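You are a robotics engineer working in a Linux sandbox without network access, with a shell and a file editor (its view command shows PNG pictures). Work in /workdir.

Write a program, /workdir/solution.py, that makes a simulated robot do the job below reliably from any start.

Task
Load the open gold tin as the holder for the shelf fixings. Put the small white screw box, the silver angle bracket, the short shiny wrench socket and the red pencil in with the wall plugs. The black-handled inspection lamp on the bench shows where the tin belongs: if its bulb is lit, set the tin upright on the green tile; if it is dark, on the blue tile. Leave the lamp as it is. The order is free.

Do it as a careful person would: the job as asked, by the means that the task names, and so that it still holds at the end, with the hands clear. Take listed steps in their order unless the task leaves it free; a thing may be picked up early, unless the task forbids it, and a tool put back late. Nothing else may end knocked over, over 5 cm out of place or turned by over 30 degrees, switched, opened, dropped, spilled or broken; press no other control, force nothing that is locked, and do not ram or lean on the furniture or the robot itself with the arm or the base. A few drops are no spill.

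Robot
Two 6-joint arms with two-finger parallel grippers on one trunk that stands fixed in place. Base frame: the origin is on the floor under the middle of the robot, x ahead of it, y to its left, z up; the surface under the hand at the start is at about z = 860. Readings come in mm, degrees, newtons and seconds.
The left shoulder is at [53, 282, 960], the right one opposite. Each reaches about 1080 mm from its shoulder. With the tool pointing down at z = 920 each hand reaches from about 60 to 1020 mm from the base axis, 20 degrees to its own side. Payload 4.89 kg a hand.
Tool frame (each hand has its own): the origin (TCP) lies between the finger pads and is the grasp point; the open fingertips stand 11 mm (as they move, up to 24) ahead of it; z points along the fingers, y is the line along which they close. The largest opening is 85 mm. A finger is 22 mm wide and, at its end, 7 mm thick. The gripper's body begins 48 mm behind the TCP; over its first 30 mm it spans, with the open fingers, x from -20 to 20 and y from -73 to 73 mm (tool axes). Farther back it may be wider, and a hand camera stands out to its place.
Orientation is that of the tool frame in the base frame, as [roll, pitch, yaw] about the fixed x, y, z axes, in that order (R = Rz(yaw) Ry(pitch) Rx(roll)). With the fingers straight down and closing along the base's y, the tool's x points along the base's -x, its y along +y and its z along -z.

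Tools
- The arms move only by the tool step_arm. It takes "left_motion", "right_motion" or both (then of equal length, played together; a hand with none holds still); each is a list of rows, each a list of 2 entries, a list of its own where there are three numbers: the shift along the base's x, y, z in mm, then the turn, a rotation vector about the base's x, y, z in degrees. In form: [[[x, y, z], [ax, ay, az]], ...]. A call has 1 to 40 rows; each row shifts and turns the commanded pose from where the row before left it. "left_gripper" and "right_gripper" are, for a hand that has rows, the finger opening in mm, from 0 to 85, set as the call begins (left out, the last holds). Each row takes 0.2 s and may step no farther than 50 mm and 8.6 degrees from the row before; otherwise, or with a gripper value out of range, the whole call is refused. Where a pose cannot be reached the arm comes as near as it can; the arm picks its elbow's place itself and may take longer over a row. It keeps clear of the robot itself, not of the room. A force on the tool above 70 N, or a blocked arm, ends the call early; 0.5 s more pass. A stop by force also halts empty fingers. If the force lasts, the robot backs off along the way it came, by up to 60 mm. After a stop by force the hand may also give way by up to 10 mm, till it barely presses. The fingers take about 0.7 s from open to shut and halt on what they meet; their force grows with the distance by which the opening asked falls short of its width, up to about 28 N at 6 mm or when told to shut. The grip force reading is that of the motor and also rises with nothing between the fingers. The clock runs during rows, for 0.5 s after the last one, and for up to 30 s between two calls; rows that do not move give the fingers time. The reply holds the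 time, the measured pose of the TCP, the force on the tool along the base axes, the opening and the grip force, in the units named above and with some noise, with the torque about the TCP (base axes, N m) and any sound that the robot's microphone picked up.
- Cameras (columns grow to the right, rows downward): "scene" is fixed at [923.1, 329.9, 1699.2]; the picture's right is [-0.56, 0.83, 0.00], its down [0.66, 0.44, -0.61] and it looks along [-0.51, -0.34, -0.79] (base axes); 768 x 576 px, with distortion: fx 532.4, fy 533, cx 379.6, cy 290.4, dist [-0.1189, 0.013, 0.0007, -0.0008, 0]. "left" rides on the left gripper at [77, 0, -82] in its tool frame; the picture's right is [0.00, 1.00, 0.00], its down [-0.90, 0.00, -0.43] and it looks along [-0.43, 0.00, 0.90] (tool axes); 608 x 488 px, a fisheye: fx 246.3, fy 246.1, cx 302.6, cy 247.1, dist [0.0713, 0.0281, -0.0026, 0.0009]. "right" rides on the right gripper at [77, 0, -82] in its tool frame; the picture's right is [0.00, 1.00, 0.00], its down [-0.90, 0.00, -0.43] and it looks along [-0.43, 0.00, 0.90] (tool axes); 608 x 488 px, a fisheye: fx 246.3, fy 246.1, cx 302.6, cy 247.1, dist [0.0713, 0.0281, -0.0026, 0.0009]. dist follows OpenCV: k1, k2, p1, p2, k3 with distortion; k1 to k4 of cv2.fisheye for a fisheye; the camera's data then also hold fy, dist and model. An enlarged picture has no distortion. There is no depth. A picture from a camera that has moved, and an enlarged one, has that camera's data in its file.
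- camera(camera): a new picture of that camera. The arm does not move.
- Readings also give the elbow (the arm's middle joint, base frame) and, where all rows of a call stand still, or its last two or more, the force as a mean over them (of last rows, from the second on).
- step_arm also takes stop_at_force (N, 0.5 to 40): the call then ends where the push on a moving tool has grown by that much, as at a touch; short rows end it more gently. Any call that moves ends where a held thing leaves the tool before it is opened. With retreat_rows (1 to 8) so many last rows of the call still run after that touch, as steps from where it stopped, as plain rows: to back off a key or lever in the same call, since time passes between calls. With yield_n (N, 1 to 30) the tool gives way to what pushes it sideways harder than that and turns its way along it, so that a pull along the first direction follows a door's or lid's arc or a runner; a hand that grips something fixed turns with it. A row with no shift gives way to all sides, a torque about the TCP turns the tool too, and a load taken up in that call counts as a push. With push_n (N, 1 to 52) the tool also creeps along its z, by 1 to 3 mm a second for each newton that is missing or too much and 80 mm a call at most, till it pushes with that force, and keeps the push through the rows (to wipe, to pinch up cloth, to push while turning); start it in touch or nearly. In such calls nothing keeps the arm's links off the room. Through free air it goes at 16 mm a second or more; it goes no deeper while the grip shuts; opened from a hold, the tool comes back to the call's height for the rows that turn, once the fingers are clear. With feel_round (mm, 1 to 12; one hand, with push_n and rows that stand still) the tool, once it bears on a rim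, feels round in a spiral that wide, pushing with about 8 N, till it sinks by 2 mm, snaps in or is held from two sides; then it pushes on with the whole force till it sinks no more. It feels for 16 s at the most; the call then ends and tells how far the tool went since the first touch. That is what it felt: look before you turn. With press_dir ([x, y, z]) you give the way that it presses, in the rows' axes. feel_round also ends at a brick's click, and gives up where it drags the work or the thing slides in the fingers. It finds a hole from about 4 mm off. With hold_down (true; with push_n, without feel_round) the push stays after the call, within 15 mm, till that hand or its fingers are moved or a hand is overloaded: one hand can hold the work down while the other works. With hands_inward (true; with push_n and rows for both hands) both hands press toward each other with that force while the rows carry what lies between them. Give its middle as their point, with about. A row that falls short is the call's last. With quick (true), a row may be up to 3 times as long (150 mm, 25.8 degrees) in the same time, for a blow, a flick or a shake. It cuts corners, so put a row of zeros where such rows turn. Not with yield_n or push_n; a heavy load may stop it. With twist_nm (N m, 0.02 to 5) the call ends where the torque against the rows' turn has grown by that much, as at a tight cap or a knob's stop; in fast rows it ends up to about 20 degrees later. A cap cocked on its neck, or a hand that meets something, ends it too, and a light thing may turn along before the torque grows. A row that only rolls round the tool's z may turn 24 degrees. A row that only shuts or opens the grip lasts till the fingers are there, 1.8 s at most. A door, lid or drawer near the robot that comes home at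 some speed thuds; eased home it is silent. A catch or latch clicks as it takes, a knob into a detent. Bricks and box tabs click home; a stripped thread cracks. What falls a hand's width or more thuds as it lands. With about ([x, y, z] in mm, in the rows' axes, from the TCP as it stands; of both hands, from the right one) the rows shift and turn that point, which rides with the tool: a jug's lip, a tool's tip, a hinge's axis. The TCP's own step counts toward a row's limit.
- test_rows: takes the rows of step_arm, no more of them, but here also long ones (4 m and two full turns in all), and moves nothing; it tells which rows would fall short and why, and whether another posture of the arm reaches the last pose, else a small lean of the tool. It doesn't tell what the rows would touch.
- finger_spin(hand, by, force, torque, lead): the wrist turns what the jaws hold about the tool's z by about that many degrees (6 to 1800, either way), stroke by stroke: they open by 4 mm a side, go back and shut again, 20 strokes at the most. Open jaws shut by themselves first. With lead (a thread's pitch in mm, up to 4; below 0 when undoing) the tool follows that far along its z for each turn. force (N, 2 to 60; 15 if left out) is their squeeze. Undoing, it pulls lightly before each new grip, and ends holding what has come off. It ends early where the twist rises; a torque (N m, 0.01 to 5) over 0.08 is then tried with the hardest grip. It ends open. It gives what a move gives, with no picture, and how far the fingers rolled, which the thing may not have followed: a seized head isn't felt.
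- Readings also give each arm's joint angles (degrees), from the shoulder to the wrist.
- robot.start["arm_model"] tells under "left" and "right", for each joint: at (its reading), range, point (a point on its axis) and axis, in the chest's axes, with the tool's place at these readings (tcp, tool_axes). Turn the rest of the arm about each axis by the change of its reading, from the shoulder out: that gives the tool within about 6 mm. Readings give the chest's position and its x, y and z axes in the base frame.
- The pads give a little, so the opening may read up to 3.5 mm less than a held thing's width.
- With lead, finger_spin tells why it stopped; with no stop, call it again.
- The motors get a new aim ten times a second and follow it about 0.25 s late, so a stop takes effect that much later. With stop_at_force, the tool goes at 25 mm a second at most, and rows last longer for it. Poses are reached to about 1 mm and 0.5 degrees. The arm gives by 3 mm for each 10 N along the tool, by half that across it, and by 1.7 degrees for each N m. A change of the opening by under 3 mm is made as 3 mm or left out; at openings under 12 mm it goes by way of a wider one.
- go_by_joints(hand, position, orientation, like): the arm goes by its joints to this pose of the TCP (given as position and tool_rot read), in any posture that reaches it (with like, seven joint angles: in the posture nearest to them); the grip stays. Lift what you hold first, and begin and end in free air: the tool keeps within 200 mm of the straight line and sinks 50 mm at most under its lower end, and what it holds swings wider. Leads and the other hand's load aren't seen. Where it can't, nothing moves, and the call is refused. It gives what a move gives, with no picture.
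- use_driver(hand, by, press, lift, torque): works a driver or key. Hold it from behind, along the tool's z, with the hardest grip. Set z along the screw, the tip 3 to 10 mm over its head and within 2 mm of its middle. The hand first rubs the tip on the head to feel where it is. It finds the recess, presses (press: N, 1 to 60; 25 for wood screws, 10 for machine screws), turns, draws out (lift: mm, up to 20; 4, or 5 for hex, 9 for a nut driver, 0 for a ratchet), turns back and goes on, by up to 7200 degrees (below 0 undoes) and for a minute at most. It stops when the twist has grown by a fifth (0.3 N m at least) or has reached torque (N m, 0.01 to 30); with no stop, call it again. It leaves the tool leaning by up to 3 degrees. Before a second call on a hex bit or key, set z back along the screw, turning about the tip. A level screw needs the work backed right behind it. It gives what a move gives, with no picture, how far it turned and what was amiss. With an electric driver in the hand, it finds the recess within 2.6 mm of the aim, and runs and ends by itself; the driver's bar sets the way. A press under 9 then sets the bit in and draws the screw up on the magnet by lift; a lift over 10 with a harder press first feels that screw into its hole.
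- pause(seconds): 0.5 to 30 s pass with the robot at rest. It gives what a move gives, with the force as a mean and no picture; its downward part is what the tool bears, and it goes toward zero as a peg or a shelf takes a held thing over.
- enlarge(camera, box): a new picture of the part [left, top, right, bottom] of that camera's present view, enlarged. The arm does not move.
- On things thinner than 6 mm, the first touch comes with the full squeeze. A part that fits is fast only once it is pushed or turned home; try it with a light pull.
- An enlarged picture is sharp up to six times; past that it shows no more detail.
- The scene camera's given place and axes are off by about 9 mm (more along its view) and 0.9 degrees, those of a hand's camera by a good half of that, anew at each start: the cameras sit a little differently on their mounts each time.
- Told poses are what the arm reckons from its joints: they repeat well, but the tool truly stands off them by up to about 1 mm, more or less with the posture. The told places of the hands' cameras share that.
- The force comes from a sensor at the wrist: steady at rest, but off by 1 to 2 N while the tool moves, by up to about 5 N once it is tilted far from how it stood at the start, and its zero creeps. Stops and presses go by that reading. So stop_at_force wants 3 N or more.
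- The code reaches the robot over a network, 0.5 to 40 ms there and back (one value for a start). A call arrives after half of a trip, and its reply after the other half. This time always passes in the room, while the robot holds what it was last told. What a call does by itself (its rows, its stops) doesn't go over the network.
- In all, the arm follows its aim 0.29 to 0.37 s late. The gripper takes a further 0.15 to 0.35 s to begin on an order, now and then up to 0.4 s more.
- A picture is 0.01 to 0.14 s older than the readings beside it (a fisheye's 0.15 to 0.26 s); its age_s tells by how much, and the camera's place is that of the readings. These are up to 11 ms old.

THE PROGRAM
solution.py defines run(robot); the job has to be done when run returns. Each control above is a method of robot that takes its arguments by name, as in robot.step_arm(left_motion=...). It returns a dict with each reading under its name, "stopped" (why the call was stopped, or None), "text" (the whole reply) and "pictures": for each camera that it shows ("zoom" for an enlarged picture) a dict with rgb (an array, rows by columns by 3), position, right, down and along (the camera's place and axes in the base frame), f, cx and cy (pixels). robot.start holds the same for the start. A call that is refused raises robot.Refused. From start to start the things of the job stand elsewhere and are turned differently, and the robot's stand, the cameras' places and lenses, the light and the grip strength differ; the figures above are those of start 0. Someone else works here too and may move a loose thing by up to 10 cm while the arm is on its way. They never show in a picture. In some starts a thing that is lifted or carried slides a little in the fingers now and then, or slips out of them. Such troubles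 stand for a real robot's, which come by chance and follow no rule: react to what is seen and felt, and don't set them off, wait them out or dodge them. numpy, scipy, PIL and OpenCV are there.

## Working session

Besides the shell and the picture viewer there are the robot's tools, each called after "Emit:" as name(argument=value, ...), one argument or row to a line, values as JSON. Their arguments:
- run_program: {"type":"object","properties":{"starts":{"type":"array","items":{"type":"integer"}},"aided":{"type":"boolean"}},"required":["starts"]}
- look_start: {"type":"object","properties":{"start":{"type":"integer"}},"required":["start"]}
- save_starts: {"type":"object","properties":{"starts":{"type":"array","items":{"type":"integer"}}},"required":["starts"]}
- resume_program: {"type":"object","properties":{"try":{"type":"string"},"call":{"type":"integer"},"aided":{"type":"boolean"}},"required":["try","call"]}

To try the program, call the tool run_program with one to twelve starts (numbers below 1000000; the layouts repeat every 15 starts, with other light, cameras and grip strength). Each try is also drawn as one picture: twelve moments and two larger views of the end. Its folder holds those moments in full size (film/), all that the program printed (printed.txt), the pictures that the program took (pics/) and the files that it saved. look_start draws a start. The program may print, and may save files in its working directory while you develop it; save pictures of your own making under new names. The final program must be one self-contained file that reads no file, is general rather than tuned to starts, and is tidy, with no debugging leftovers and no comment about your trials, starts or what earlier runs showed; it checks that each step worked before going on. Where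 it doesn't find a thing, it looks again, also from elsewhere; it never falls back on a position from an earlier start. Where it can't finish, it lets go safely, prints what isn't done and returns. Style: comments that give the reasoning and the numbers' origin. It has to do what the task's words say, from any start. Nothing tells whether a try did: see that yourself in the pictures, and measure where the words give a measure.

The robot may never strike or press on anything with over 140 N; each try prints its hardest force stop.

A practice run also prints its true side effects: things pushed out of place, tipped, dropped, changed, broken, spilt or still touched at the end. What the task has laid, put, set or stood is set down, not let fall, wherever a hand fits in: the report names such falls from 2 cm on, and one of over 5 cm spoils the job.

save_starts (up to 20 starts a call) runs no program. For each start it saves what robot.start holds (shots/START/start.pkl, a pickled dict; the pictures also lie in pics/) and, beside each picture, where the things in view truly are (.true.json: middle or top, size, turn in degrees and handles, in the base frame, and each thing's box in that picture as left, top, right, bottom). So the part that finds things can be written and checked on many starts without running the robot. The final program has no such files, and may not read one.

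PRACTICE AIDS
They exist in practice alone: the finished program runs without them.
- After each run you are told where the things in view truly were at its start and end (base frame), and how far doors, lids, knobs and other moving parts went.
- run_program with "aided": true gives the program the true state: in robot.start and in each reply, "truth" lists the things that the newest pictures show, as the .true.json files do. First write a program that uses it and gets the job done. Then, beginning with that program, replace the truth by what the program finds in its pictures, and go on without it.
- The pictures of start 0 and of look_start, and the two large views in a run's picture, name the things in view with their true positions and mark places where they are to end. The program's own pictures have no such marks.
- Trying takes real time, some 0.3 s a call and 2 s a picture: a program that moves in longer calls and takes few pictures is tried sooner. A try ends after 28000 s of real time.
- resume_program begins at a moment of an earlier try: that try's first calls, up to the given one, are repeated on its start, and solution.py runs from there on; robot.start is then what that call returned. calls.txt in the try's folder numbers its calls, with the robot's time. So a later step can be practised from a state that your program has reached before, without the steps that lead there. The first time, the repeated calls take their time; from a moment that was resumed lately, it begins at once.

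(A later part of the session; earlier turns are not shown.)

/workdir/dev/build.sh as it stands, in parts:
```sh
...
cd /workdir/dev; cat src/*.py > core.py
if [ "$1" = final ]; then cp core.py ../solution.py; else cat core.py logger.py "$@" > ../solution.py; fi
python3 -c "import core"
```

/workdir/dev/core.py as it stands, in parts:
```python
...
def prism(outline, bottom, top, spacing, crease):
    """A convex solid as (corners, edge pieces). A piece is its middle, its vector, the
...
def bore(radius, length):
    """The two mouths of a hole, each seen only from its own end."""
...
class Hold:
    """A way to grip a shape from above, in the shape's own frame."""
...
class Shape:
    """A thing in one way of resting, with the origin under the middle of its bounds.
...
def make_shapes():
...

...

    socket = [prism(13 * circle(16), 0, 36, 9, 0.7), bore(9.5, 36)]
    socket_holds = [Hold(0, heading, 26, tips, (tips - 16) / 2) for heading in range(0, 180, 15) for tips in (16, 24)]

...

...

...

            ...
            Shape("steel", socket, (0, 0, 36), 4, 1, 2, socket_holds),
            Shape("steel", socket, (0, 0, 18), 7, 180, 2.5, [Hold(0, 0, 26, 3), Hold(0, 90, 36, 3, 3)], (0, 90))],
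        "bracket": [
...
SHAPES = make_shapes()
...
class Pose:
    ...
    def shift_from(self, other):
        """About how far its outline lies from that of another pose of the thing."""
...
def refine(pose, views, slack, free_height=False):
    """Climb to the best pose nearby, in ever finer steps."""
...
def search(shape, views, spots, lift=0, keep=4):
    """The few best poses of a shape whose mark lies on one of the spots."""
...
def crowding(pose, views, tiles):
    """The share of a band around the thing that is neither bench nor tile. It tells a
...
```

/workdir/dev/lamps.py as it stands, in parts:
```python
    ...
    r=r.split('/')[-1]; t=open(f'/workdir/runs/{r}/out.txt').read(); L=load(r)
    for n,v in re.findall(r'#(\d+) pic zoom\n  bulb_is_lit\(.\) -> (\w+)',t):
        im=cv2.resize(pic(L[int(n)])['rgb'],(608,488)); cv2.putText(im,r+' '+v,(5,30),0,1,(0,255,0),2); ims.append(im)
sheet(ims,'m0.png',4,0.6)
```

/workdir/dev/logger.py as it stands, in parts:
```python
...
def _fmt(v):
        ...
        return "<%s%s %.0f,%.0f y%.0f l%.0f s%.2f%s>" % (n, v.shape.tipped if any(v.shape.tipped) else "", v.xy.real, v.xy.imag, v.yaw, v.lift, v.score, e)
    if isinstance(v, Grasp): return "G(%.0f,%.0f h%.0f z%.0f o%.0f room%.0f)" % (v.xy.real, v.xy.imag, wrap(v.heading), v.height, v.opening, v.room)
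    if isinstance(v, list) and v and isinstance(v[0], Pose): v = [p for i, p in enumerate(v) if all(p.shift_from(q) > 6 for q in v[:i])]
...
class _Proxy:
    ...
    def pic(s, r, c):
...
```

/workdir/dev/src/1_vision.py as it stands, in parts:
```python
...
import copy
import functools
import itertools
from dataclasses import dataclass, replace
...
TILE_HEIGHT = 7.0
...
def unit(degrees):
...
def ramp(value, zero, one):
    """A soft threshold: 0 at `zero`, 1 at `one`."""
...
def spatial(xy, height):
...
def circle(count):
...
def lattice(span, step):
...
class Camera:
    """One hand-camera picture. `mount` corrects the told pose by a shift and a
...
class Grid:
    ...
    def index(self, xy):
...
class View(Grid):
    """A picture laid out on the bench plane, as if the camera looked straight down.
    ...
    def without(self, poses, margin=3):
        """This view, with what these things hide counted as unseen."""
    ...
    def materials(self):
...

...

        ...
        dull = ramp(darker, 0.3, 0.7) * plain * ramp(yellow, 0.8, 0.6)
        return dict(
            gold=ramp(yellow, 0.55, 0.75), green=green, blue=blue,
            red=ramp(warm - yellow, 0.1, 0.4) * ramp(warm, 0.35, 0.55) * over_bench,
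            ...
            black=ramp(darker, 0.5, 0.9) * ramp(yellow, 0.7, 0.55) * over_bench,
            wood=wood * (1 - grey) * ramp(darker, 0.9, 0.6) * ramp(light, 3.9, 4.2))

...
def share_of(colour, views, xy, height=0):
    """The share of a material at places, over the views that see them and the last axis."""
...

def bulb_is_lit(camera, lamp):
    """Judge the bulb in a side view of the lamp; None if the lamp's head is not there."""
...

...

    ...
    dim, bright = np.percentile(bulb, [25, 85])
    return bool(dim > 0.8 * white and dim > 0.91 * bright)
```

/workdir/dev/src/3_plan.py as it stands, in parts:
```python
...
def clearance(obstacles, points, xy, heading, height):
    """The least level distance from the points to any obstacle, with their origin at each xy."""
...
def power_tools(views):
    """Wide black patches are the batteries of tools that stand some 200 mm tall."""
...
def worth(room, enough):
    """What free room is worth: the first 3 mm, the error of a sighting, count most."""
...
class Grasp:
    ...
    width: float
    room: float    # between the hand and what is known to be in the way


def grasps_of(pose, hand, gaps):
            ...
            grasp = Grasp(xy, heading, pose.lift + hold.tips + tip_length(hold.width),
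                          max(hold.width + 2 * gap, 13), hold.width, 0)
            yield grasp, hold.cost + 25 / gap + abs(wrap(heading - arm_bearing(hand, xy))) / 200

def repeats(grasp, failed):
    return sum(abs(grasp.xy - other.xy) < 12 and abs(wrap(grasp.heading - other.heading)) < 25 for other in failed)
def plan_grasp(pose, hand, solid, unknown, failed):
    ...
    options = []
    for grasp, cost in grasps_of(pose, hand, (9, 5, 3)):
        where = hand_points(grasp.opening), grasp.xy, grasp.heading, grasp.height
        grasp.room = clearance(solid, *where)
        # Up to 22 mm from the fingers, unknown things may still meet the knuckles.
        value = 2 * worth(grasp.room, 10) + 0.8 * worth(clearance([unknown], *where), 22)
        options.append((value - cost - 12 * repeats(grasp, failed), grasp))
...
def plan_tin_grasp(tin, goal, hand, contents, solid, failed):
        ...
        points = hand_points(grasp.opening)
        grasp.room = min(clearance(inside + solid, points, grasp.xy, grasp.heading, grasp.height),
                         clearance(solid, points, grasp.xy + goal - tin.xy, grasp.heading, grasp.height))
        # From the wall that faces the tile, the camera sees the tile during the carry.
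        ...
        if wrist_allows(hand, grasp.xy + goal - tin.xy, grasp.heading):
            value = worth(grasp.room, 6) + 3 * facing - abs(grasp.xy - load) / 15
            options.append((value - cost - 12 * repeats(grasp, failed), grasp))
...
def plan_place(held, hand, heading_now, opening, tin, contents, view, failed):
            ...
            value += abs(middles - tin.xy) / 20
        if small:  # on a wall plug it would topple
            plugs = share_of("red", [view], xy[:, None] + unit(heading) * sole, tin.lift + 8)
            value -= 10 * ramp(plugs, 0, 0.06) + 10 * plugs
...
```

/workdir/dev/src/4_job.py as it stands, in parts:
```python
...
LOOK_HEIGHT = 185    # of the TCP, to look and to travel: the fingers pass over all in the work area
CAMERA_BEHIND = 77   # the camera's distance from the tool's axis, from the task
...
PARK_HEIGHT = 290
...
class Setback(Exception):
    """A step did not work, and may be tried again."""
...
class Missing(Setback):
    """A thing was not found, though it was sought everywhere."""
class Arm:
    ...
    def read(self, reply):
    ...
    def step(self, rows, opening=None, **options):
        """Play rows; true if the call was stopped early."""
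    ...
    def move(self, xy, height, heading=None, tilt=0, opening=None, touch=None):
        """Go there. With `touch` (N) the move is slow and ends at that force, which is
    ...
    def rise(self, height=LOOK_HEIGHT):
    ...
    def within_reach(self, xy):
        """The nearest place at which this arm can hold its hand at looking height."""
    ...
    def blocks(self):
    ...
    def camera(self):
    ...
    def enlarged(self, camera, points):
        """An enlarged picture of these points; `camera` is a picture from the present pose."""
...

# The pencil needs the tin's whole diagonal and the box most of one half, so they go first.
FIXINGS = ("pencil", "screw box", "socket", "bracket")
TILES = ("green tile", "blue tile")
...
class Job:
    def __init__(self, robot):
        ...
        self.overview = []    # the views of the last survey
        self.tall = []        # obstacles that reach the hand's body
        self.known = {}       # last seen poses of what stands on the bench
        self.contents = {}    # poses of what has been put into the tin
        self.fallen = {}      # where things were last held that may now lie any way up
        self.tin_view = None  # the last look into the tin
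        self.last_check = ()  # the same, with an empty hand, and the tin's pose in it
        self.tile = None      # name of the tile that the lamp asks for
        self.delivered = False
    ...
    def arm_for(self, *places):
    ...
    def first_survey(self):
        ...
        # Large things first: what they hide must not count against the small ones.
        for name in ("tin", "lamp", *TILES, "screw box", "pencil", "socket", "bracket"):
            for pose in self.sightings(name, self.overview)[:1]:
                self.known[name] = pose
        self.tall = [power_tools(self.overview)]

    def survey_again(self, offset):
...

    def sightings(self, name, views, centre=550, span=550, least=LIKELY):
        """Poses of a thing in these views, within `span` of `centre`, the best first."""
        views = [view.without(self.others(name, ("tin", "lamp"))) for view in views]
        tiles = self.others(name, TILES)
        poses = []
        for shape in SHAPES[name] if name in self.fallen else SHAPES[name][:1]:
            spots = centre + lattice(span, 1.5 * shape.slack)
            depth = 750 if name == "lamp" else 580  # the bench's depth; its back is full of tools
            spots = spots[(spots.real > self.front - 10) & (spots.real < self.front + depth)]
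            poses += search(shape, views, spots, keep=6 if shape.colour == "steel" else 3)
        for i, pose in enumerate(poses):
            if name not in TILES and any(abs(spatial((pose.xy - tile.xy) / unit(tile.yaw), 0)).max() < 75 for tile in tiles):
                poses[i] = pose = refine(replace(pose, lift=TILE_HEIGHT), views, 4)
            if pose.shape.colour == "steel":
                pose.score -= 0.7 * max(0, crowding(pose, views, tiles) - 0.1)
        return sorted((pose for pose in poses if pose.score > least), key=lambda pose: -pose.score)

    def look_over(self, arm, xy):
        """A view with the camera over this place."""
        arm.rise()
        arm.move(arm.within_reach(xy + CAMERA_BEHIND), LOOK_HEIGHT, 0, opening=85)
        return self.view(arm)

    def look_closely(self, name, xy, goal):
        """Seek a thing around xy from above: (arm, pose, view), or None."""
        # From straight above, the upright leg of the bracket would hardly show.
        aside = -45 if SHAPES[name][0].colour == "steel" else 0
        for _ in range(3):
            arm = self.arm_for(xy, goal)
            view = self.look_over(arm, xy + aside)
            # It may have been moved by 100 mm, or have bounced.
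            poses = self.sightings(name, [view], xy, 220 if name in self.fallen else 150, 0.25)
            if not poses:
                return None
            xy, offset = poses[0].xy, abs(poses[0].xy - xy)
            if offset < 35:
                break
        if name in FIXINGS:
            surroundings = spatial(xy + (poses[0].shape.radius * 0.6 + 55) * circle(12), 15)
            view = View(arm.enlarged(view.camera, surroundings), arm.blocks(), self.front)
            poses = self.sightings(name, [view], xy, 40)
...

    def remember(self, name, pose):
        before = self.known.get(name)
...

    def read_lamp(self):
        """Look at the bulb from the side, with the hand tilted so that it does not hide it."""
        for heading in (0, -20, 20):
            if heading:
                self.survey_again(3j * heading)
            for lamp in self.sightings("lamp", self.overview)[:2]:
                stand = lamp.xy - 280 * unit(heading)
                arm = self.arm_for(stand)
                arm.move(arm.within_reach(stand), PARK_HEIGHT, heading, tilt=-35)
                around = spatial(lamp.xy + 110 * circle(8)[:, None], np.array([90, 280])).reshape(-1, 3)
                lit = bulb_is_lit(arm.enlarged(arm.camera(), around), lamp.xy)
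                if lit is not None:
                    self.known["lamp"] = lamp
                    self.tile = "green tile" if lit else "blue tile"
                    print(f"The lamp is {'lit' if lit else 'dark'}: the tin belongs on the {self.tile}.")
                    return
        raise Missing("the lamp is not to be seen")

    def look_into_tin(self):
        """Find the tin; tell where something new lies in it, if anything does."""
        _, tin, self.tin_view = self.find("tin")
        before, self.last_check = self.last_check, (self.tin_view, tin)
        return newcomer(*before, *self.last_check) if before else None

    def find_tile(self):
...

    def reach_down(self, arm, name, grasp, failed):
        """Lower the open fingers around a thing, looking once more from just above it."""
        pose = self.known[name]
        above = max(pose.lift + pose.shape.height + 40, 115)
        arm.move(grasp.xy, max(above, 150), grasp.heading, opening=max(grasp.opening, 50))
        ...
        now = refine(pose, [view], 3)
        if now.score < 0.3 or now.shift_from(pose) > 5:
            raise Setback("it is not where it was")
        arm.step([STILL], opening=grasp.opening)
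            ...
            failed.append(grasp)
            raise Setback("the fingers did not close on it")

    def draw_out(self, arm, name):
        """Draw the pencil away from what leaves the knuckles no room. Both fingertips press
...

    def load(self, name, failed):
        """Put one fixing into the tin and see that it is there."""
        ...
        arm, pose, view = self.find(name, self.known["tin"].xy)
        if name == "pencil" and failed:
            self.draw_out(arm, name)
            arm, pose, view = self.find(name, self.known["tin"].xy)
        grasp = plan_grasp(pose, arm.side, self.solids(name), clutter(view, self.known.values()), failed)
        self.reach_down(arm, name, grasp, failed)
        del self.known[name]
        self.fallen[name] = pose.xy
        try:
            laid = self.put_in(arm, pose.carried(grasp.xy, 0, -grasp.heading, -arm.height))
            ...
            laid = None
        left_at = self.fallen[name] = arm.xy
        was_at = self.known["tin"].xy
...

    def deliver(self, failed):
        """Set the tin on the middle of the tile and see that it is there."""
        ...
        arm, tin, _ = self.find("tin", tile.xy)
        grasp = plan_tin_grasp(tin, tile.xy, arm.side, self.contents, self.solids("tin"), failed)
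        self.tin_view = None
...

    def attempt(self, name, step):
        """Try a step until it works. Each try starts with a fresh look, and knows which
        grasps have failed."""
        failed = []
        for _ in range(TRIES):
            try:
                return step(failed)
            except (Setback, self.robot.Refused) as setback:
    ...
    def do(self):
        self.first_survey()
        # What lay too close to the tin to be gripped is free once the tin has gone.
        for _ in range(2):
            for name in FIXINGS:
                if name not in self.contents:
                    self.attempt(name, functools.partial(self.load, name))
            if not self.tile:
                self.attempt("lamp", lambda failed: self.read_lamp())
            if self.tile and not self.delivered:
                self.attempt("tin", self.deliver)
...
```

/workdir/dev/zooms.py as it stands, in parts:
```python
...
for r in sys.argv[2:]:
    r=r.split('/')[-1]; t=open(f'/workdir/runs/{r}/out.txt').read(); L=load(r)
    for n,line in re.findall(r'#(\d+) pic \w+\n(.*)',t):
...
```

```bash
cd /workdir/dev; python3 - <<'E'
p='src/2_shapes.py'; s=open(p).read()
s=s.replace('''    socket_holds =''','''    slim_socket = [prism(10.5 * circle(16), 0, 36, 9, 0.7), bore(9.5, 36)]  # lying, its flanks mirror the bench
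    socket_holds =''')
s=s.replace('''Shape("steel", socket, (0, 0, 18), 7, 180, 2.5, [Hold(0, 0, 26, 3), Hold(0, 90, 36, 3, 3)], (0, 90))''','''Shape("steel", slim_socket, (0, 0, 18), 6, 180, 2.5, [Hold(0, 0, 26, 3), Hold(0, 90, 36, 3, 3)], (0, 90))''')
open(p,'w').write(s)

p='src/1_vision.py'; s=open(p).read()
s=s.replace('''        return dict(
            gold=''','''        bare = wood * (1 - grey) * ramp(darker, 0.9, 0.6) * ramp(light, 3.9, 4.2)
        return dict(
            gold=''').replace('''            wood=wood * (1 - grey) * ramp(darker, 0.9, 0.6) * ramp(light, 3.9, 4.2))''','''            wood=bare, other=1 - bare)''')
open(p,'w').write(s)

p='src/3_plan.py'; s=open(p).read()
s=s.replace('''    room: float    # between the hand and what is known to be in the way
''','''    pose: Pose     # of the thing
''').replace("hold.width, 0)","hold.width, pose)").replace("(9, 5, 3)","(12, 8, 5, 3)")
s=s.replace('''        grasp.room = clearance(solid, *where)
''','').replace("2 * worth(grasp.room, 10)","2 * worth(clearance(solid, *where), 10)")
s=s.replace('''        grasp.room = min(clearance(inside + solid, points, grasp.xy, grasp.heading, grasp.height),
                         clearance(''','''        room = min(clearance(inside + solid, points, grasp.xy, grasp.heading, grasp.height),
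                   clearance(''').replace("worth(grasp.room, 6)","worth(room, 6)")
s=s.replace('''        if small:  # on a wall plug it would topple
''','''        if small:  # it joins the other small part; on a wall plug it would topple
            value -= sum(abs(middles - pose.xy) for pose in contents.values() if pose.shape.radius < 32) / 12
''')
open(p,'w').write(s)

p='src/4_job.py'; s=open(p).read()
s=s.replace('''# The pencil needs the tin's whole diagonal and the box most of one half, so they go first.
FIXINGS = ("pencil", "screw box", "socket", "bracket")''','''# The pencil needs the tin's whole diagonal, so it goes first. The box nearly reaches the
# rim and would be in the hand's way, so it goes last.
FIXINGS = ("pencil", "bracket", "socket", "screw box")''')
s=s.replace('''        self.tall = []  ''','''        self.backdrop = []    # those of the first, without the things of the job
        self.tall = []  ''')
s=s.replace('''        self.fallen = {}      # where things were last held that may now lie any way up
''','''        self.lifted = {}      # where things were last held
        self.upset = set()    # things that may lie any way up
''')
s=s.replace('''"screw box", "pencil", "socket", "bracket"):''','''"screw box", "pencil", "bracket", "socket"):''')
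s=s.replace('''        self.tall = [power_tools(self.overview)]
''','''        self.backdrop = [view.without(self.known.values(), 8) for view in self.overview]
        self.tall = [power_tools(self.overview)]
''')
a=s.index('    def sightings'); b=s.index('    def remember')
s=s[:a]+'''    def sightings(self, name, views, centre=550, span=550, least=LIKELY):
        """Poses of a thing in these views, within `span` of `centre`: the best first, and
        only one for each place."""
        views = [view.without(self.others(name, ("tin", "lamp"))) for view in views]
        tiles = self.others(name, TILES) if name not in TILES else []
        poses = []
        for shape in SHAPES[name] if name in self.upset else SHAPES[name][:1]:
            spots = centre + lattice(span, 1.5 * shape.slack)
            depth = 750 if name == "lamp" else 580  # the bench's depth; its back is full of tools
            spots = spots[(spots.real > self.front - 10) & (spots.real < self.front + depth)]
            if name in self.lifted and shape.colour == "steel":  # it is not what stood there before
                spots = spots[share_of("other", self.backdrop, spots[:, None] + 8 * circle(6), 8) < 0.55]
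            poses += search(shape, views, spots, keep=6 if shape.colour == "steel" else 3)
        for i, pose in enumerate(poses):
            if any(abs(spatial((pose.xy - tile.xy) / unit(tile.yaw), 0)).max() < 75 for tile in tiles):
                poses[i] = pose = refine(replace(pose, lift=TILE_HEIGHT), views, 4)
            if pose.shape.colour == "steel":
                pose.score -= 0.7 * max(0, crowding(pose, views, tiles) - 0.1)
        best = []
        for pose in sorted(poses, key=lambda pose: -pose.score):
            if pose.score > least and all(abs(pose.xy - other.xy) > 45 for other in best):
                best.append(pose)
        return best

    def look_over(self, arm, xy):
        """A view with the camera over this place."""
        arm.rise()
        arm.move(arm.within_reach(xy + CAMERA_BEHIND), LOOK_HEIGHT, 0, opening=85)
        return self.view(arm)

    def look_closely(self, name, xy, goal=None, span=170):
        """Seek a thing around xy from above; it may have been moved by 100 mm, or have
        bounced. Gives (arm, pose, view), with the arm that is best placed to take it on
        to `goal`, or None."""
        steel = SHAPES[name][0].colour == "steel"
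        arm = self.arm_for(xy, xy if goal is None else goal)
        # From straight above, the upright leg of the bracket would hardly show.
        view = self.look_over(arm, xy - 45 * steel)
        poses = self.sightings(name, [view], xy, span, 0.25)[:3]
        if poses and abs(poses[0].xy - xy) < 60:
            pose = poses.pop(0)
            if name in FIXINGS:
                surroundings = spatial(pose.xy + (0.6 * pose.shape.radius + 55) * circle(12), 15)
                view = View(arm.enlarged(view.camera, surroundings), arm.blocks(), self.front)
                pose = next(iter(self.sightings(name, [view], pose.xy, 40)), None)
            # The two steel parts fit each other's outlines fairly well, but their own better.
            rivals = {"bracket", "socket"} - {name, *self.contents} if steel else ()
            if pose and pose.score > SURE and not any(
                    self.sightings(rival, [view], pose.xy, 20, pose.score) for rival in rivals):
                self.remember(name, pose)
                return arm, pose, view
        for pose in poses if span > 40 else ():
            found = pose.score > LIKELY and self.look_closely(name, pose.xy, goal, 40)
            if found:
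                return found
        return None

    def places_to_seek(self, name):
        """Where the thing was last; then where two new surveys, from other places, suggest."""
        if name in self.known or name in self.lifted:
            yield self.known[name].xy if name in self.known else self.lifted[name]
        self.upset.add(name)
        for offset in (30 - 40j, -50 + 60j):
            self.survey_again(offset)
            for pose in self.sightings("tin", self.overview, least=SURE)[:1]:
                self.remember("tin", pose)
            for pose in self.sightings(name, self.overview, least=0.3)[:3]:
                yield pose.xy

    def find(self, name, goal=None):
        for xy in self.places_to_seek(name):
            found = self.look_closely(name, xy, goal)
            if found:
                return found
        raise Missing(f"the {name} is not to be seen")

'''+s[b:]
a=s.index('    def read_lamp'); b=s.index('    def look_into_tin')
s=s[:a]+'''    def read_lamp(self):
        """Look at the bulb from the side until two views agree. The hand is tilted and
        opened, so that it does not hide the bulb."""
        verdicts = []
        for count, heading in enumerate((0, 15, -15, 8, -8)):
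            if count > len(verdicts):
                self.survey_again(4j * heading)
            for lamp in self.sightings("lamp", self.overview)[:2]:
                stand = lamp.xy - 280 * unit(heading)
                arm = self.arm_for(stand)
                arm.move(arm.within_reach(stand), PARK_HEIGHT, heading, tilt=-35, opening=85)
                around = spatial(lamp.xy + 110 * circle(8)[:, None], np.array([90, 280])).reshape(-1, 3)
                lit = bulb_is_lit(arm.enlarged(arm.camera(), around), lamp.xy)
                if lit in verdicts:
                    self.known["lamp"] = lamp
                    self.tile = "green tile" if lit else "blue tile"
                    print(f"The lamp is {'lit' if lit else 'dark'}: the tin belongs on the {self.tile}.")
                    return
                if lit is not None:
                    verdicts.append(lit)
                    break
        raise Missing("the lamp is not to be seen")

'''+s[b:]
s=s.replace('''        if now.score < 0.3 or now.shift_from(pose) > 5:
''','''        if not failed and (now.score < 0.3 or now.shift_from(pose) > 5):  # not if it was found there twice
            failed.append(grasp)
''')
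s=s.replace('''        if name == "pencil" and failed:
            self.draw_out(arm, name)
            arm, pose, view = self.find(name, self.known["tin"].xy)
''','''        if name == "pencil" and self.failed_on(pose):
            self.draw_out(arm, name)
            arm, pose, view = self.find(name, self.known["tin"].xy)
''')
s=s.replace('''    def reach_down(self, arm, name, grasp, failed):
        """Lower the open fingers around a thing, looking once more from just above it."""
        pose = self.known[name]
''','''    def failed_on(self, pose):
        """The grasps that have failed since the thing has lain like this."""
        return [grasp for grasp in self.failed if grasp.pose.shift_from(pose) < 8]

    def reach_down(self, arm, name, grasp):
        """Lower the open fingers around a thing, looking once more from just above it."""
        pose = grasp.pose
        found_twice = bool(self.failed_on(pose))
        self.failed.append(grasp)  # until it has worked
''')
s=s.replace('''        if not failed and (now.score < 0.3 or now.shift_from(pose) > 5):  # not if it was found there twice
''','''        if now.score < 0.2 or not found_twice and (now.score < 0.3 or now.shift_from(pose) > 5):
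''')
import re
s=re.sub(r'\n +failed.append\(grasp\)','',s)
s=s.replace('''            raise Setback("the fingers did not close on it")
''','''            raise Setback("the fingers did not close on it")
        self.failed.pop()
''')
s=s.replace("self.known.values()), failed)","self.known.values()), self.failed_on(pose))").replace('self.solids("tin"), failed)','self.solids("tin"), self.failed_on(tin))')
s=s.replace("grasp, failed)","grasp)").replace("def load(self, name, failed)","def load(self, name)").replace("def deliver(self, failed)","def deliver(self)")
s=s.replace('''        self.fallen[name] = pose.xy
''','''        self.lifted[name] = pose.xy
        self.upset.add(name)
''').replace("self.fallen[name] = arm.xy","self.lifted[name] = arm.xy")
s=s.replace('''        self.tile = None  ''','''        self.failed = []      # grasps that did not work
        self.tile = None  ''')
s=s.replace('''    def attempt(self, name, step):
        """Try a step until it works. Each try starts with a fresh look, and knows which
        grasps have failed."""
        failed = []
''','''    def attempt(self, name, step, *arguments):
        """Try a step until it works. Each try starts with a fresh look."""
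''').replace("return step(failed)","return step(*arguments)").replace("functools.partial(self.load, name))","self.load, name)")
s=s.replace('''            if not self.tile:
                self.attempt("lamp", lambda failed: self.read_lamp())
''','').replace('''        self.first_survey()
''','''        self.first_survey()
        self.attempt("lamp", self.read_lamp)
''')
open(p,'w').write(s)
p='src/1_vision.py'; s=open(p).read()
s=s.replace('import functools\n',''); open(p,'w').write(s)
p='logger.py'; s=open(p).read()
s=s.replace(' room%.0f)"',')"').replace(", v.room)",")"); open(p,'w').write(s)
E
./build.sh; grep -n "fallen\|failed" src/4_job.py; cat > t15.py <<'E'
from lg import *
import re,core
src=open('core.py').read(); a=src.index('def bulb_is_lit'); b=src.index('    return bool(dim')
exec(src[a:b]+'    return (dim/white).round(2),(dim/bright).round(2),(np.median(head)/white).round(2),white\n')
for r in sys.argv[1:]:
    r=r.split('/')[-1]; t=open(f'/workdir/runs/{r}/out.txt').read(); L=load(r)
    for m in re.finditer(r'#(\d+) pic zoom\n  bulb_is_lit',t):
        x,y=re.findall(r'sightings\(lamp\) -> \[<lamp (\d+),(-?\d+)',t[:m.start()])[-1]; l=L[int(m[1])]
        print(r[4:],*bulb_is_lit(Camera(pic(l),l['mount']),complex(int(x),int(y))),end='; ')
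E
python3 t15.py ../runs/00[6-9]*
```

```text
164:        self.failed = []      # grasps that did not work
346:    def failed_on(self, pose):
347:        """The grasps that have failed since the thing has lain like this."""
348:        return [grasp for grasp in self.failed if grasp.pose.shift_from(pose) < 8]
353:        found_twice = bool(self.failed_on(pose))
354:        self.failed.append(grasp)  # until it has worked
370:        self.failed.pop()
425:        if name == "pencil" and self.failed_on(pose):
428:        grasp = plan_grasp(pose, arm.side, self.solids(name), clutter(view, self.known.values()), self.failed_on(pose))
473:        grasp = plan_tin_grasp(tin, tile.xy, arm.side, self.contents, self.solids("tin"), self.failed_on(tin))
start0 0.99 0.99 0.15 255.0; start3 0.99 0.99 0.13 255.0; start4 0.93 0.99 0.11 247.0; start7 0.99 0.99 0.13 255.0; start9 0.99 0.99 0.15 255.0; start7 0.99 0.99 0.13 255.0; start1 0.33 0.33 0.11 246.0; start13 0.99 0.99 0.12 255.0; start6 0.99 0.99 0.13 255.0; 
```

Emit:
run_program(
  starts=[2,5,8,10,11,12,14],
  aided=true,
)

```text
start 2: the program ran to its end; ended at 309 s after 162 calls; force stops 0; side effects: none; picture: runs/010_start2/film.png
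truly, at the start (base frame, mm): screw box middle [265.0, 62.0, 886.0], turned -88.0 degrees; toffee tin middle [420.0, 10.0, 899.0], turned 180.0 degrees; angle bracket middle [495.0, -117.0, 880.0], turned 26.0 degrees; 20 mm wrench socket middle [285.0, 155.0, 878.0], turned 39.0 degrees; carpenter's pencil middle [436.0, 244.0, 863.0], turned 90.0 degrees; wall tile middle [310.0, -297.0, 863.0], turned -77.0 degrees; stud finder button middle [542.0, 290.0, 891.0], slid to -0.0 (shut 0.0, open 3.0); stud finder middle [550.0, 290.0, 874.0], turned -90.0 degrees; damp meter button middle [542.0, 390.0, 891.0], slid to -0.0 (shut 0.0, open 3.0); damp meter middle [546.0, 390.0, 874.0], turned -90.0 degrees; levelling wedge middle [560.0, 145.0, 868.0], turned 180.0 degrees; inspection lamp middle [770.0, -240.0, 989.0], turned 180.0 degrees; wall plug middle [404.0, -27.0, 868.0], turned 118.0 degrees; wall plug middle [423.0, -17.0, 868.0], turned 118.0 degrees; wall plug middle [443.0, -6.0, 868.0], turned 118.0 degrees; wall plug middle [462.0, 4.0, 868.0], turned 118.0 degrees
truly, at the end (base frame, mm): screw box middle [397.0, 43.0, 897.0], turned -44.0 degrees; toffee tin middle [419.0, 8.0, 899.0], turned 179.0 degrees; angle bracket middle [457.0, -36.0, 884.0], turned 14.0 degrees; 20 mm wrench socket middle [361.0, 7.0, 882.0], turned 60.0 degrees; carpenter's pencil middle [418.0, 6.0, 875.0], turned 45.0 degrees; wall tile middle [310.0, -297.0, 863.0], turned -77.0 degrees; laser measure button middle [542.0, 490.0, 891.0], slid to -0.0 (shut 0.0, open 3.0); damp meter button middle [542.0, 390.0, 891.0], slid to -0.0 (shut 0.0, open 3.0); wall tile middle [340.0, 380.0, 863.0], turned 180.0 degrees; laser measure middle [550.0, 490.0, 874.0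], turned -90.0 degrees; damp meter middle [546.0, 390.0, 874.0], turned -90.0 degrees; small vinyl tile middle [566.0, -420.0, 867.0], turned -176.0 degrees; small vinyl tile middle [568.0, -420.0, 864.0], turned -178.0 degrees; small vinyl tile middle [570.0, -420.0, 861.0], turned 180.0 degrees; roller wheel middle [485.0, -680.0, 881.0], turned to 0.0 degrees (shut 0.0, open 360.0); stud finder button middle [542.0, 290.0, 891.0], slid to -0.0 (shut 0.0, open 3.0)
truly, parts that move: stud finder button slides from 0 (shut) to 3 (open) mm: -0 at the start, -0 to -0 on the way, -0 at the end; damp meter button slides from 0 (shut) to 3 (open) mm: -0 at the start, -0 to -0 on the way, -0 at the end; roller wheel turns from 0 (shut) to 360 (open) degrees: 0 at the start, 0 to 0 on the way, 0 at the end; board screw 3 slides from 0 (shut) to 20 (open) mm: 0 at the start, 0 to 0 on the way, 0 at the end; board screw 2 slides from 0 (shut) to 20 (open) mm: 0 at the start, 0 to 0 on the way, 0 at the end; board screw 1 slides from 0 (shut) to 20 (open) mm: 0 at the start, 0 to 0 on the way, 0 at the end; battery release catch turns from 0 (shut) to 12 (open) degrees: -0 at the start, -0 to -0 on the way, -0 at the end; board screw 4 slides from 0 (shut) to 20 (open) mm: 0 at the start, 0 to 0 on the way, 0 at the end
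e left arm could not get there.
tin: the left arm could not get there.
tin: the left arm could not get there.
tin: the left arm could not get there.
tin: the left arm could not get there.
tin: the left arm could not get there.
tin: the left arm could not get there.
tin: the left arm could not get there.
tin: the left arm could not get there.
tin: the left arm could not get there.
tin: the left arm could not get there.
tin: the left arm could not get there.
tin: the left arm could not get there.
tin: the left arm could not get there.
tin: the left arm could not get there.
tin: the left arm could not get there.
tin: the left arm could not get there.
Not done: the tin is not on the green tile.

start 5: the program ran to its end; ended at 406 s after 224 calls; force stops 0; side effects: none; picture: runs/010_start5/film.png
truly, at the start (base frame, mm): screw box middle [488.0, -15.0, 886.0], turned 57.0 degrees; toffee tin middle [322.0, -78.0, 899.0], turned 93.0 degrees; angle bracket middle [301.0, -367.0, 880.0], turned 27.0 degrees; 20 mm wrench socket middle [381.0, 86.0, 878.0], turned -159.0 degrees; carpenter's pencil middle [434.0, 214.0, 863.0], turned -173.0 degrees; wall tile middle [490.0, -270.0, 863.0], turned 180.0 degrees; inspection lamp middle [820.0, -290.0, 989.0], turned 180.0 degrees; small vinyl tile middle [616.0, -470.0, 867.0], turned -176.0 degrees; small vinyl tile middle [618.0, -470.0, 864.0], turned -178.0 degrees; small vinyl tile middle [620.0, -470.0, 861.0], turned 180.0 degrees; thread tape middle [690.0, -270.0, 868.0], turned 180.0 degrees; wall plug middle [327.0, -38.0, 868.0], turned 31.0 degrees; wall plug middle [338.0, -57.0, 868.0], turned 31.0 degrees; wall plug middle [350.0, -76.0, 868.0], turned 31.0 degrees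; wall plug middle [361.0, -95.0, 868.0], turned 31.0 degrees; wall plug middle [284.0, -64.0, 868.0], turned 31.0 degrees
truly, at the end (base frame, mm): screw box middle [471.0, -234.0, 933.0], turned 110.0 degrees; toffee tin middle [490.0, -272.0, 906.0], turned 95.0 degrees; angle bracket middle [536.0, -248.0, 891.0], turned 68.0 degrees; carpenter's pencil middle [487.0, -271.0, 882.0], turned -124.0 degrees; wall tile middle [490.0, -270.0, 863.0], turned 180.0 degrees; wall tile middle [390.0, 330.0, 863.0], turned 180.0 degrees; laser measure button middle [592.0, 440.0, 891.0], slid to -0.0 (shut 0.0, open 3.0); wall plug middle [488.0, -315.0, 875.0], turned 33.0 degrees; wall plug middle [476.0, -296.0, 875.0], turned 32.0 degrees; laser measure middle [600.0, 440.0, 874.0], turned -90.0 degrees; wall plug middle [464.0, -277.0, 875.0], turned 33.0 degrees; damp meter button middle [592.0, 340.0, 891.0], slid to -0.0 (shut 0.0, open 3.0); small vinyl tile middle [616.0, -470.0, 867.0], turned -176.0 degrees; wall plug middle [452.0, -259.0, 875.0], turned 33.0 degrees; wall plug middle [530.0, -288.0, 875.0], turned 32.0 degrees; small vinyl tile middle [618.0, -470.0, 864.0], turned -178.0 degrees
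truly, parts that move: roller wheel turns from 0 (shut) to 360 (open) degrees: 0 at the start, 0 to 0 on the way, 0 at the end; board screw 2 slides from 0 (shut) to 20 (open) mm: 0 at the start, 0 to 0 on the way, 0 at the end; board screw 3 slides from 0 (shut) to 20 (open) mm: 0 at the start, 0 to 0 on the way, 0 at the end; board screw 1 slides from 0 (shut) to 20 (open) mm: 0 at the start, 0 to 0 on the way, 0 at the end; board screw 4 slides from 0 (shut) to 20 (open) mm: 0 at the start, 0 to 0 on the way, 0 at the end; stud finder button slides from 0 (shut) to 3 (open) mm: -0 at the start, -0 to -0 on the way, -0 at the end; damp meter button slides from 0 (shut) to 3 (open) mm: -0 at the start, -0 to -0 on the way, -0 at the end; battery release catch turns from 0 (shut) to 12 (open) degrees: -0 at the start, -0 to -0 on the way, -0 at the end
The lamp is lit: the tin belongs on the green tile.
tin: the green tile is not to be seen.
tin: the green tile is not to be seen.
Not done: the tin is not on the green tile.

start 8: the program ran to its end; ended at 407 s after 217 calls; force stops 0; side effects: none; picture: runs/010_start8/film.png
truly, at the start (base frame, mm): screw box middle [412.0, 217.0, 886.0], turned -49.0 degrees; toffee tin middle [532.0, -14.0, 899.0], turned 67.0 degrees; angle bracket middle [474.0, -335.0, 880.0], turned 5.0 degrees; 20 mm wrench socket middle [353.0, -19.0, 878.0], turned 67.0 degrees; carpenter's pencil middle [771.0, 208.0, 863.0], turned -77.0 degrees; wall tile middle [540.0, -220.0, 863.0], turned 180.0 degrees; stud finder button middle [642.0, 290.0, 891.0], slid to -0.0 (shut 0.0, open 3.0); stud finder middle [650.0, 290.0, 874.0], turned -90.0 degrees; damp meter button middle [642.0, 390.0, 891.0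], slid to -0.0 (shut 0.0, open 3.0); damp meter middle [646.0, 390.0, 874.0], turned -90.0 degrees; levelling wedge middle [660.0, 145.0, 868.0], turned 180.0 degrees; wall plug middle [510.0, -51.0, 868.0], turned 5.0 degrees; wall plug middle [560.0, -46.0, 868.0], turned 5.0 degrees; wall plug middle [508.0, -29.0, 868.0], turned 5.0 degrees; wall plug middle [558.0, -24.0, 868.0], turned 5.0 degrees; wall tile middle [440.0, 380.0, 863.0], turned 180.0 degrees
truly, at the end (base frame, mm): screw box middle [502.0, -238.0, 904.0], turned 22.0 degrees; toffee tin middle [542.0, -222.0, 906.0], turned 68.0 degrees; angle bracket middle [590.0, -239.0, 886.0], turned -11.0 degrees; 20 mm wrench socket middle [564.0, -168.0, 889.0], turned 117.0 degrees; carpenter's pencil middle [541.0, -223.0, 882.0], turned -68.0 degrees; wall tile middle [540.0, -220.0, 863.0], turned 180.0 degrees; wall tile middle [440.0, 380.0, 863.0], turned 180.0 degrees; damp meter button middle [642.0, 390.0, 891.0], slid to -0.0 (shut 0.0, open 3.0); laser measure middle [650.0, 490.0, 874.0], turned -90.0 degrees; damp meter middle [646.0, 390.0, 874.0], turned -90.0 degrees; roller wheel middle [585.0, -680.0, 881.0], turned to 0.0 degrees (shut 0.0, open 360.0); small vinyl tile middle [666.0, -420.0, 867.0], turned -176.0 degrees; wall plug middle [571.0, -255.0, 875.0], turned 1.0 degrees; small vinyl tile middle [668.0, -420.0, 864.0], turned -178.0 degrees; small vinyl tile middle [670.0, -420.0, 861.0], turned 180.0 degrees; wall plug middle [567.0, -242.0, 875.0], turned -16.0 degrees
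truly, parts that move: stud finder button slides from 0 (shut) to 3 (open) mm: -0 at the start, -0 to -0 on the way, -0 at the end; damp meter button slides from 0 (shut) to 3 (open) mm: -0 at the start, -0 to -0 on the way, -0 at the end; laser measure button slides from 0 (shut) to 3 (open) mm: -0 at the start, -0 to -0 on the way, -0 at the end; roller wheel turns from 0 (shut) to 360 (open) degrees: 0 at the start, 0 to 0 on the way, 0 at the end; board screw 3 slides from 0 (shut) to 20 (open) mm: 0 at the start, 0 to 0 on the way, 0 at the end; board screw 2 slides from 0 (shut) to 20 (open) mm: 0 at the start, 0 to 0 on the way, 0 at the end; board screw 4 slides from 0 (shut) to 20 (open) mm: 0 at the start, 0 to 0 on the way, 0 at the end; board screw 1 slides from 0 (shut) to 20 (open) mm: 0 at the start, 0 to 0 on the way, 0 at the end
The lamp is lit: the tin belongs on the green tile.
socket: the fingers did not close on it.
tin: it stands 241 mm off the middle of the tile.
tin: the green tile is not to be seen.
tin: the green tile is not to be seen.
Not done: the tin is not on the green tile.

start 10: the program ran to its end; ended at 270 s after 144 calls; force stops 0; side effects: none; picture: runs/010_start10/film.png
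truly, at the start (base frame, mm): screw box middle [310.0, 78.0, 886.0], turned -155.0 degrees; toffee tin middle [481.0, 15.0, 899.0], turned -12.0 degrees; angle bracket middle [396.0, -127.0, 880.0], turned 53.0 degrees; 20 mm wrench socket middle [458.0, 226.0, 878.0], turned -19.0 degrees; carpenter's pencil middle [726.0, 295.0, 863.0], turned -94.0 degrees; wall tile middle [331.0, -278.0, 863.0], turned -61.0 degrees; inspection lamp middle [820.0, -240.0, 989.0], turned 180.0 degrees; stud finder button middle [592.0, 290.0, 891.0], slid to -0.0 (shut 0.0, open 3.0); wall plug middle [497.0, -7.0, 868.0], turned -74.0 degrees; wall plug middle [518.0, -1.0, 868.0], turned -74.0 degrees; wall plug middle [476.0, -13.0, 868.0], turned -74.0 degrees; wall plug middle [455.0, -19.0, 868.0], turned -74.0 degrees; thread tape middle [690.0, -220.0, 868.0], turned 180.0 degrees; stud finder middle [600.0, 290.0, 874.0], turned -90.0 degrees; damp meter button middle [592.0, 390.0, 891.0], slid to -0.0 (shut 0.0, open 3.0); wall plug middle [483.0, 41.0, 868.0], turned -74.0 degrees
truly, at the end (base frame, mm): screw box middle [288.0, -294.0, 933.0], turned 2.0 degrees; toffee tin middle [332.0, -278.0, 906.0], turned -12.0 degrees; angle bracket middle [387.0, -260.0, 891.0], turned 18.0 degrees; carpenter's pencil middle [333.0, -279.0, 882.0], turned -55.0 degrees; wall tile middle [331.0, -278.0, 863.0], turned -61.0 degrees; wall tile middle [390.0, 380.0, 863.0], turned 180.0 degrees; battery release catch middle [620.0, 630.0, 996.0], turned to -0.0 degrees (shut 0.0, open 12.0); laser measure button middle [592.0, 490.0, 891.0], slid to -0.0 (shut 0.0, open 3.0); battery pack middle [620.0, 670.0, 994.0], turned -90.0 degrees; damp meter button middle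 [592.0, 390.0, 891.0], slid to -0.0 (shut 0.0, open 3.0); wall plug middle [327.0, -306.0, 875.0], turned -74.0 degrees; wall plug middle [369.0, -294.0, 875.0], turned -74.0 degrees; wall plug middle [306.0, -312.0, 875.0], turned -74.0 degrees; laser measure middle [600.0, 490.0, 874.0], turned -90.0 degrees; damp meter middle [596.0, 390.0, 874.0], turned -90.0 degrees; small vinyl tile middle [616.0, -420.0, 867.0], turned -176.0 degrees
truly, parts that move: stud finder button slides from 0 (shut) to 3 (open) mm: -0 at the start, -0 to -0 on the way, -0 at the end; damp meter button slides from 0 (shut) to 3 (open) mm: -0 at the start, -0 to -0 on the way, -0 at the end; roller wheel turns from 0 (shut) to 360 (open) degrees: 0 at the start, 0 to 0 on the way, 0 at the end; board screw 3 slides from 0 (shut) to 20 (open) mm: 0 at the start, 0 to 0 on the way, 0 at the end; board screw 4 slides from 0 (shut) to 20 (open) mm: 0 at the start, 0 to 0 on the way, 0 at the end; board screw 2 slides from 0 (shut) to 20 (open) mm: 0 at the start, 0 to 0 on the way, 0 at the end; board screw 1 slides from 0 (shut) to 20 (open) mm: 0 at the start, 0 to 0 on the way, 0 at the end; battery release catch turns from 0 (shut) to 12 (open) degrees: -0 at the start, -0 to -0 on the way, -0 at the end
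The lamp is lit: the tin belongs on the green tile.
Done: the loaded tin stands on the green tile.

start 11: the program ran to its end; ended at 271 s after 141 calls; force stops 0; side effects: none; picture: runs/010_start11/film.png
truly, at the start (base frame, mm): screw box middle [328.0, 225.0, 886.0], turned -54.0 degrees; toffee tin middle [450.0, 65.0, 899.0], turned -18.0 degrees; angle bracket middle [260.0, -186.0, 880.0], turned 105.0 degrees; 20 mm wrench socket middle [275.0, 335.0, 878.0], turned 134.0 degrees; carpenter's pencil middle [704.0, 247.0, 863.0], turned 17.0 degrees; wall tile middle [400.0, -165.0, 863.0], turned -173.0 degrees; stud finder button middle [592.0, 340.0, 891.0], slid to -0.0 (shut 0.0, open 3.0); stud finder middle [600.0, 340.0, 874.0], turned -90.0 degrees; damp meter button middle [592.0, 440.0, 891.0], slid to -0.0 (shut 0.0, open 3.0); levelling wedge middle [610.0, 195.0, 868.0], turned 180.0 degrees; wall plug middle [420.0, 34.0, 868.0], turned -80.0 degrees; wall plug middle [442.0, 38.0, 868.0], turned -80.0 degrees; wall tile middle [390.0, 430.0, 863.0], turned 180.0 degrees; damp meter middle [596.0, 440.0, 874.0], turned -90.0 degrees; wall plug middle [464.0, 42.0, 868.0], turned -80.0 degrees; wall plug middle [477.0, 95.0, 868.0], turned -80.0 degrees
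truly, at the end (base frame, mm): screw box middle [418.0, -201.0, 909.0], turned -75.0 degrees; toffee tin middle [403.0, -166.0, 906.0], turned -17.0 degrees; angle bracket middle [348.0, -134.0, 884.0], turned 132.0 degrees; 20 mm wrench socket middle [390.0, -223.0, 883.0], turned -172.0 degrees; carpenter's pencil middle [402.0, -164.0, 882.0], turned 27.0 degrees; wall tile middle [400.0, -165.0, 863.0], turned -173.0 degrees; wall tile middle [390.0, 430.0, 863.0], turned 180.0 degrees; damp meter button middle [592.0, 440.0, 891.0], slid to -0.0 (shut 0.0, open 3.0); laser measure button middle [592.0, 540.0, 891.0], slid to -0.0 (shut 0.0, open 3.0); battery release catch middle [620.0, 680.0, 996.0], turned to -0.0 degrees (shut 0.0, open 12.0); roller wheel middle [535.0, -630.0, 881.0], turned to 0.0 degrees (shut 0.0, open 360.0); damp meter middle [596.0, 440.0, 874.0], turned -90.0 degrees; laser measure middle [600.0, 540.0, 874.0], turned -90.0 degrees; stud finder button middle [592.0, 340.0, 891.0], slid to -0.0 (shut 0.0, open 3.0); battery pack middle [620.0, 720.0, 994.0], turned -90.0 degrees; small vinyl tile middle [616.0, -370.0, 867.0], turned -176.0 degrees
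truly, parts that move: stud finder button slides from 0 (shut) to 3 (open) mm: -0 at the start, -0 to -0 on the way, -0 at the end; damp meter button slides from 0 (shut) to 3 (open) mm: -0 at the start, -0 to -0 on the way, -0 at the end; roller wheel turns from 0 (shut) to 360 (open) degrees: 0 at the start, 0 to 0 on the way, 0 at the end; board screw 4 slides from 0 (shut) to 20 (open) mm: 0 at the start, 0 to 0 on the way, 0 at the end; board screw 3 slides from 0 (shut) to 20 (open) mm: 0 at the start, 0 to 0 on the way, 0 at the end; board screw 2 slides from 0 (shut) to 20 (open) mm: 0 at the start, 0 to 0 on the way, 0 at the end; board screw 1 slides from 0 (shut) to 20 (open) mm: 0 at the start, 0 to 0 on the way, 0 at the end; board screw 8 slides from 0 (shut) to 20 (open) mm: 20 at the start, 20 to 20 on the way, 20 at the end
The lamp is lit: the tin belongs on the green tile.
socket: the right arm could not get there.
Done: the loaded tin stands on the green tile.

start 12: the program ran to its end; ended at 259 s after 143 calls; force stops 0; side effects: none; picture: runs/010_start12/film.png
truly, at the start (base frame, mm): screw box middle [464.0, 183.0, 886.0], turned -143.0 degrees; toffee tin middle [486.0, -79.0, 899.0], turned -2.0 degrees; angle bracket middle [335.0, -208.0, 880.0], turned 108.0 degrees; 20 mm wrench socket middle [289.0, 77.0, 878.0], turned -96.0 degrees; carpenter's pencil middle [694.0, 187.0, 863.0], turned -103.0 degrees; wall tile middle [355.0, -339.0, 863.0], turned -2.0 degrees; small vinyl tile middle [616.0, -420.0, 867.0], turned -176.0 degrees; small vinyl tile middle [618.0, -420.0, 864.0], turned -178.0 degrees; small vinyl tile middle [620.0, -420.0, 861.0], turned 180.0 degrees; inspection lamp middle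 [820.0, -240.0, 989.0], turned -180.0 degrees; thread tape middle [690.0, -220.0, 868.0], turned -180.0 degrees; wall plug middle [466.0, -117.0, 868.0], turned -64.0 degrees; wall plug middle [486.0, -107.0, 868.0], turned -64.0 degrees; wall plug middle [506.0, -97.0, 868.0], turned -64.0 degrees; wall plug middle [525.0, -87.0, 868.0], turned -64.0 degrees; wall plug middle [444.0, -72.0, 868.0], turned -64.0 degrees
truly, at the end (base frame, mm): screw box middle [385.0, -352.0, 908.0], turned -136.0 degrees; toffee tin middle [355.0, -342.0, 906.0], turned -1.0 degrees; angle bracket middle [335.0, -280.0, 894.0], turned 119.0 degrees; 20 mm wrench socket middle [356.0, -376.0, 883.0], turned 32.0 degrees; carpenter's pencil middle [342.0, -334.0, 882.0], turned -136.0 degrees; wall tile middle [355.0, -339.0, 863.0], turned -2.0 degrees; wall plug middle [340.0, -377.0, 875.0], turned -59.0 degrees; wall plug middle [330.0, -384.0, 875.0], turned -60.0 degrees; wall plug middle [368.0, -364.0, 875.0], turned -61.0 degrees; wall plug middle [375.0, -358.0, 875.0], turned -61.0 degrees; wall tile middle [390.0, 380.0, 863.0], turned -180.0 degrees; battery release catch middle [620.0, 630.0, 996.0], turned to -0.0 degrees (shut 0.0, open 12.0); laser measure button middle [592.0, 490.0, 891.0], slid to -0.0 (shut 0.0, open 3.0); wall plug middle [313.0, -334.0, 875.0], turned -63.0 degrees; wall plug middle [333.0, -323.0, 875.0], turned -63.0 degrees; wall plug middle [353.0, -315.0, 875.0], turned -64.0 degrees
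truly, parts that move: roller wheel turns from 0 (shut) to 360 (open) degrees: 0 at the start, 0 to 0 on the way, 0 at the end; stud finder button slides from 0 (shut) to 3 (open) mm: -0 at the start, -0 to -0 on the way, -0 at the end; board screw 3 slides from 0 (shut) to 20 (open) mm: 0 at the start, 0 to 0 on the way, 0 at the end; board screw 2 slides from 0 (shut) to 20 (open) mm: 0 at the start, 0 to 0 on the way, 0 at the end; board screw 1 slides from 0 (shut) to 20 (open) mm: 0 at the start, 0 to 0 on the way, 0 at the end; damp meter button slides from 0 (shut) to 3 (open) mm: -0 at the start, -0 to -0 on the way, -0 at the end; board screw 7 slides from 0 (shut) to 20 (open) mm: 20 at the start, 20 to 20 on the way, 20 at the end; board screw 8 slides from 0 (shut) to 20 (open) mm: 20 at the start, 20 to 20 on the way, 20 at the end
The lamp is lit: the tin belongs on the green tile.
socket: it slipped out of the fingers.
socket: it is not in the tin.
Done: the loaded tin stands on the green tile.

start 14: the program ran to its end; ended at 239 s after 130 calls; force stops 0; side effects: none; picture: runs/010_start14/film.png
truly, at the start (base frame, mm): screw box middle [394.0, 146.0, 886.0], turned -168.0 degrees; toffee tin middle [403.0, -48.0, 899.0], turned 118.0 degrees; angle bracket middle [350.0, -404.0, 880.0], turned -174.0 degrees; 20 mm wrench socket middle [280.0, 109.0, 878.0], turned -113.0 degrees; carpenter's pencil middle [686.0, 24.0, 863.0], turned -173.0 degrees; wall tile middle [490.0, -270.0, 863.0], turned 180.0 degrees; small vinyl tile middle [616.0, -470.0, 867.0], turned -176.0 degrees; small vinyl tile middle [618.0, -470.0, 864.0], turned -178.0 degrees; small vinyl tile middle [620.0, -470.0, 861.0], turned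 180.0 degrees; inspection lamp middle [820.0, -290.0, 989.0], turned 180.0 degrees; thread tape middle [690.0, -270.0, 868.0], turned 180.0 degrees; stud finder button middle [592.0, 240.0, 891.0], slid to -0.0 (shut 0.0, open 3.0); wall plug middle [391.0, -10.0, 868.0], turned 56.0 degrees; wall plug middle [409.0, -22.0, 868.0], turned 56.0 degrees; levelling wedge middle [610.0, 95.0, 868.0], turned 180.0 degrees; wall plug middle [427.0, -35.0, 868.0], turned 56.0 degrees
truly, at the end (base frame, mm): screw box middle [501.0, -276.0, 911.0], turned 74.0 degrees; toffee tin middle [490.0, -272.0, 906.0], turned 118.0 degrees; angle bracket middle [480.0, -327.0, 886.0], turned -122.0 degrees; 20 mm wrench socket middle [463.0, -221.0, 889.0], turned -173.0 degrees; carpenter's pencil middle [489.0, -272.0, 882.0], turned 163.0 degrees; wall tile middle [490.0, -270.0, 863.0], turned 180.0 degrees; wall tile middle [390.0, 330.0, 863.0], turned 180.0 degrees; laser measure button middle [592.0, 440.0, 891.0], slid to -0.0 (shut 0.0, open 3.0); wall plug middle [509.0, -315.0, 875.0], turned 69.0 degrees; wall plug middle [499.0, -308.0, 875.0], turned 66.0 degrees; laser measure middle [600.0, 440.0, 874.0], turned -90.0 degrees; wall plug middle [468.0, -288.0, 875.0], turned 56.0 degrees; wall plug middle [450.0, -276.0, 875.0], turned 56.0 degrees; damp meter button middle [592.0, 340.0, 891.0], slid to -0.0 (shut 0.0, open 3.0); small vinyl tile middle [616.0, -470.0, 867.0], turned -176.0 degrees; small vinyl tile middle [618.0, -470.0, 864.0], turned -178.0 degrees
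truly, parts that move: stud finder button slides from 0 (shut) to 3 (open) mm: -0 at the start, -0 to -0 on the way, -0 at the end; board screw 2 slides from 0 (shut) to 20 (open) mm: 0 at the start, 0 to 0 on the way, 0 at the end; board screw 3 slides from 0 (shut) to 20 (open) mm: 0 at the start, 0 to 0 on the way, 0 at the end; board screw 1 slides from 0 (shut) to 20 (open) mm: 0 at the start, 0 to 0 on the way, 0 at the end; board screw 4 slides from 0 (shut) to 20 (open) mm: 0 at the start, 0 to 0 on the way, 0 at the end; damp meter button slides from 0 (shut) to 3 (open) mm: -0 at the start, -0 to -0 on the way, -0 at the end; battery release catch turns from 0 (shut) to 12 (open) degrees: -0 at the start, -0 to -0 on the way, -0 at the end; laser measure button slides from 0 (shut) to 3 (open) mm: -0 at the start, -0 to -0 on the way, -0 at the end
The lamp is lit: the tin belongs on the green tile.
Done: the loaded tin stands on the green tile.
```

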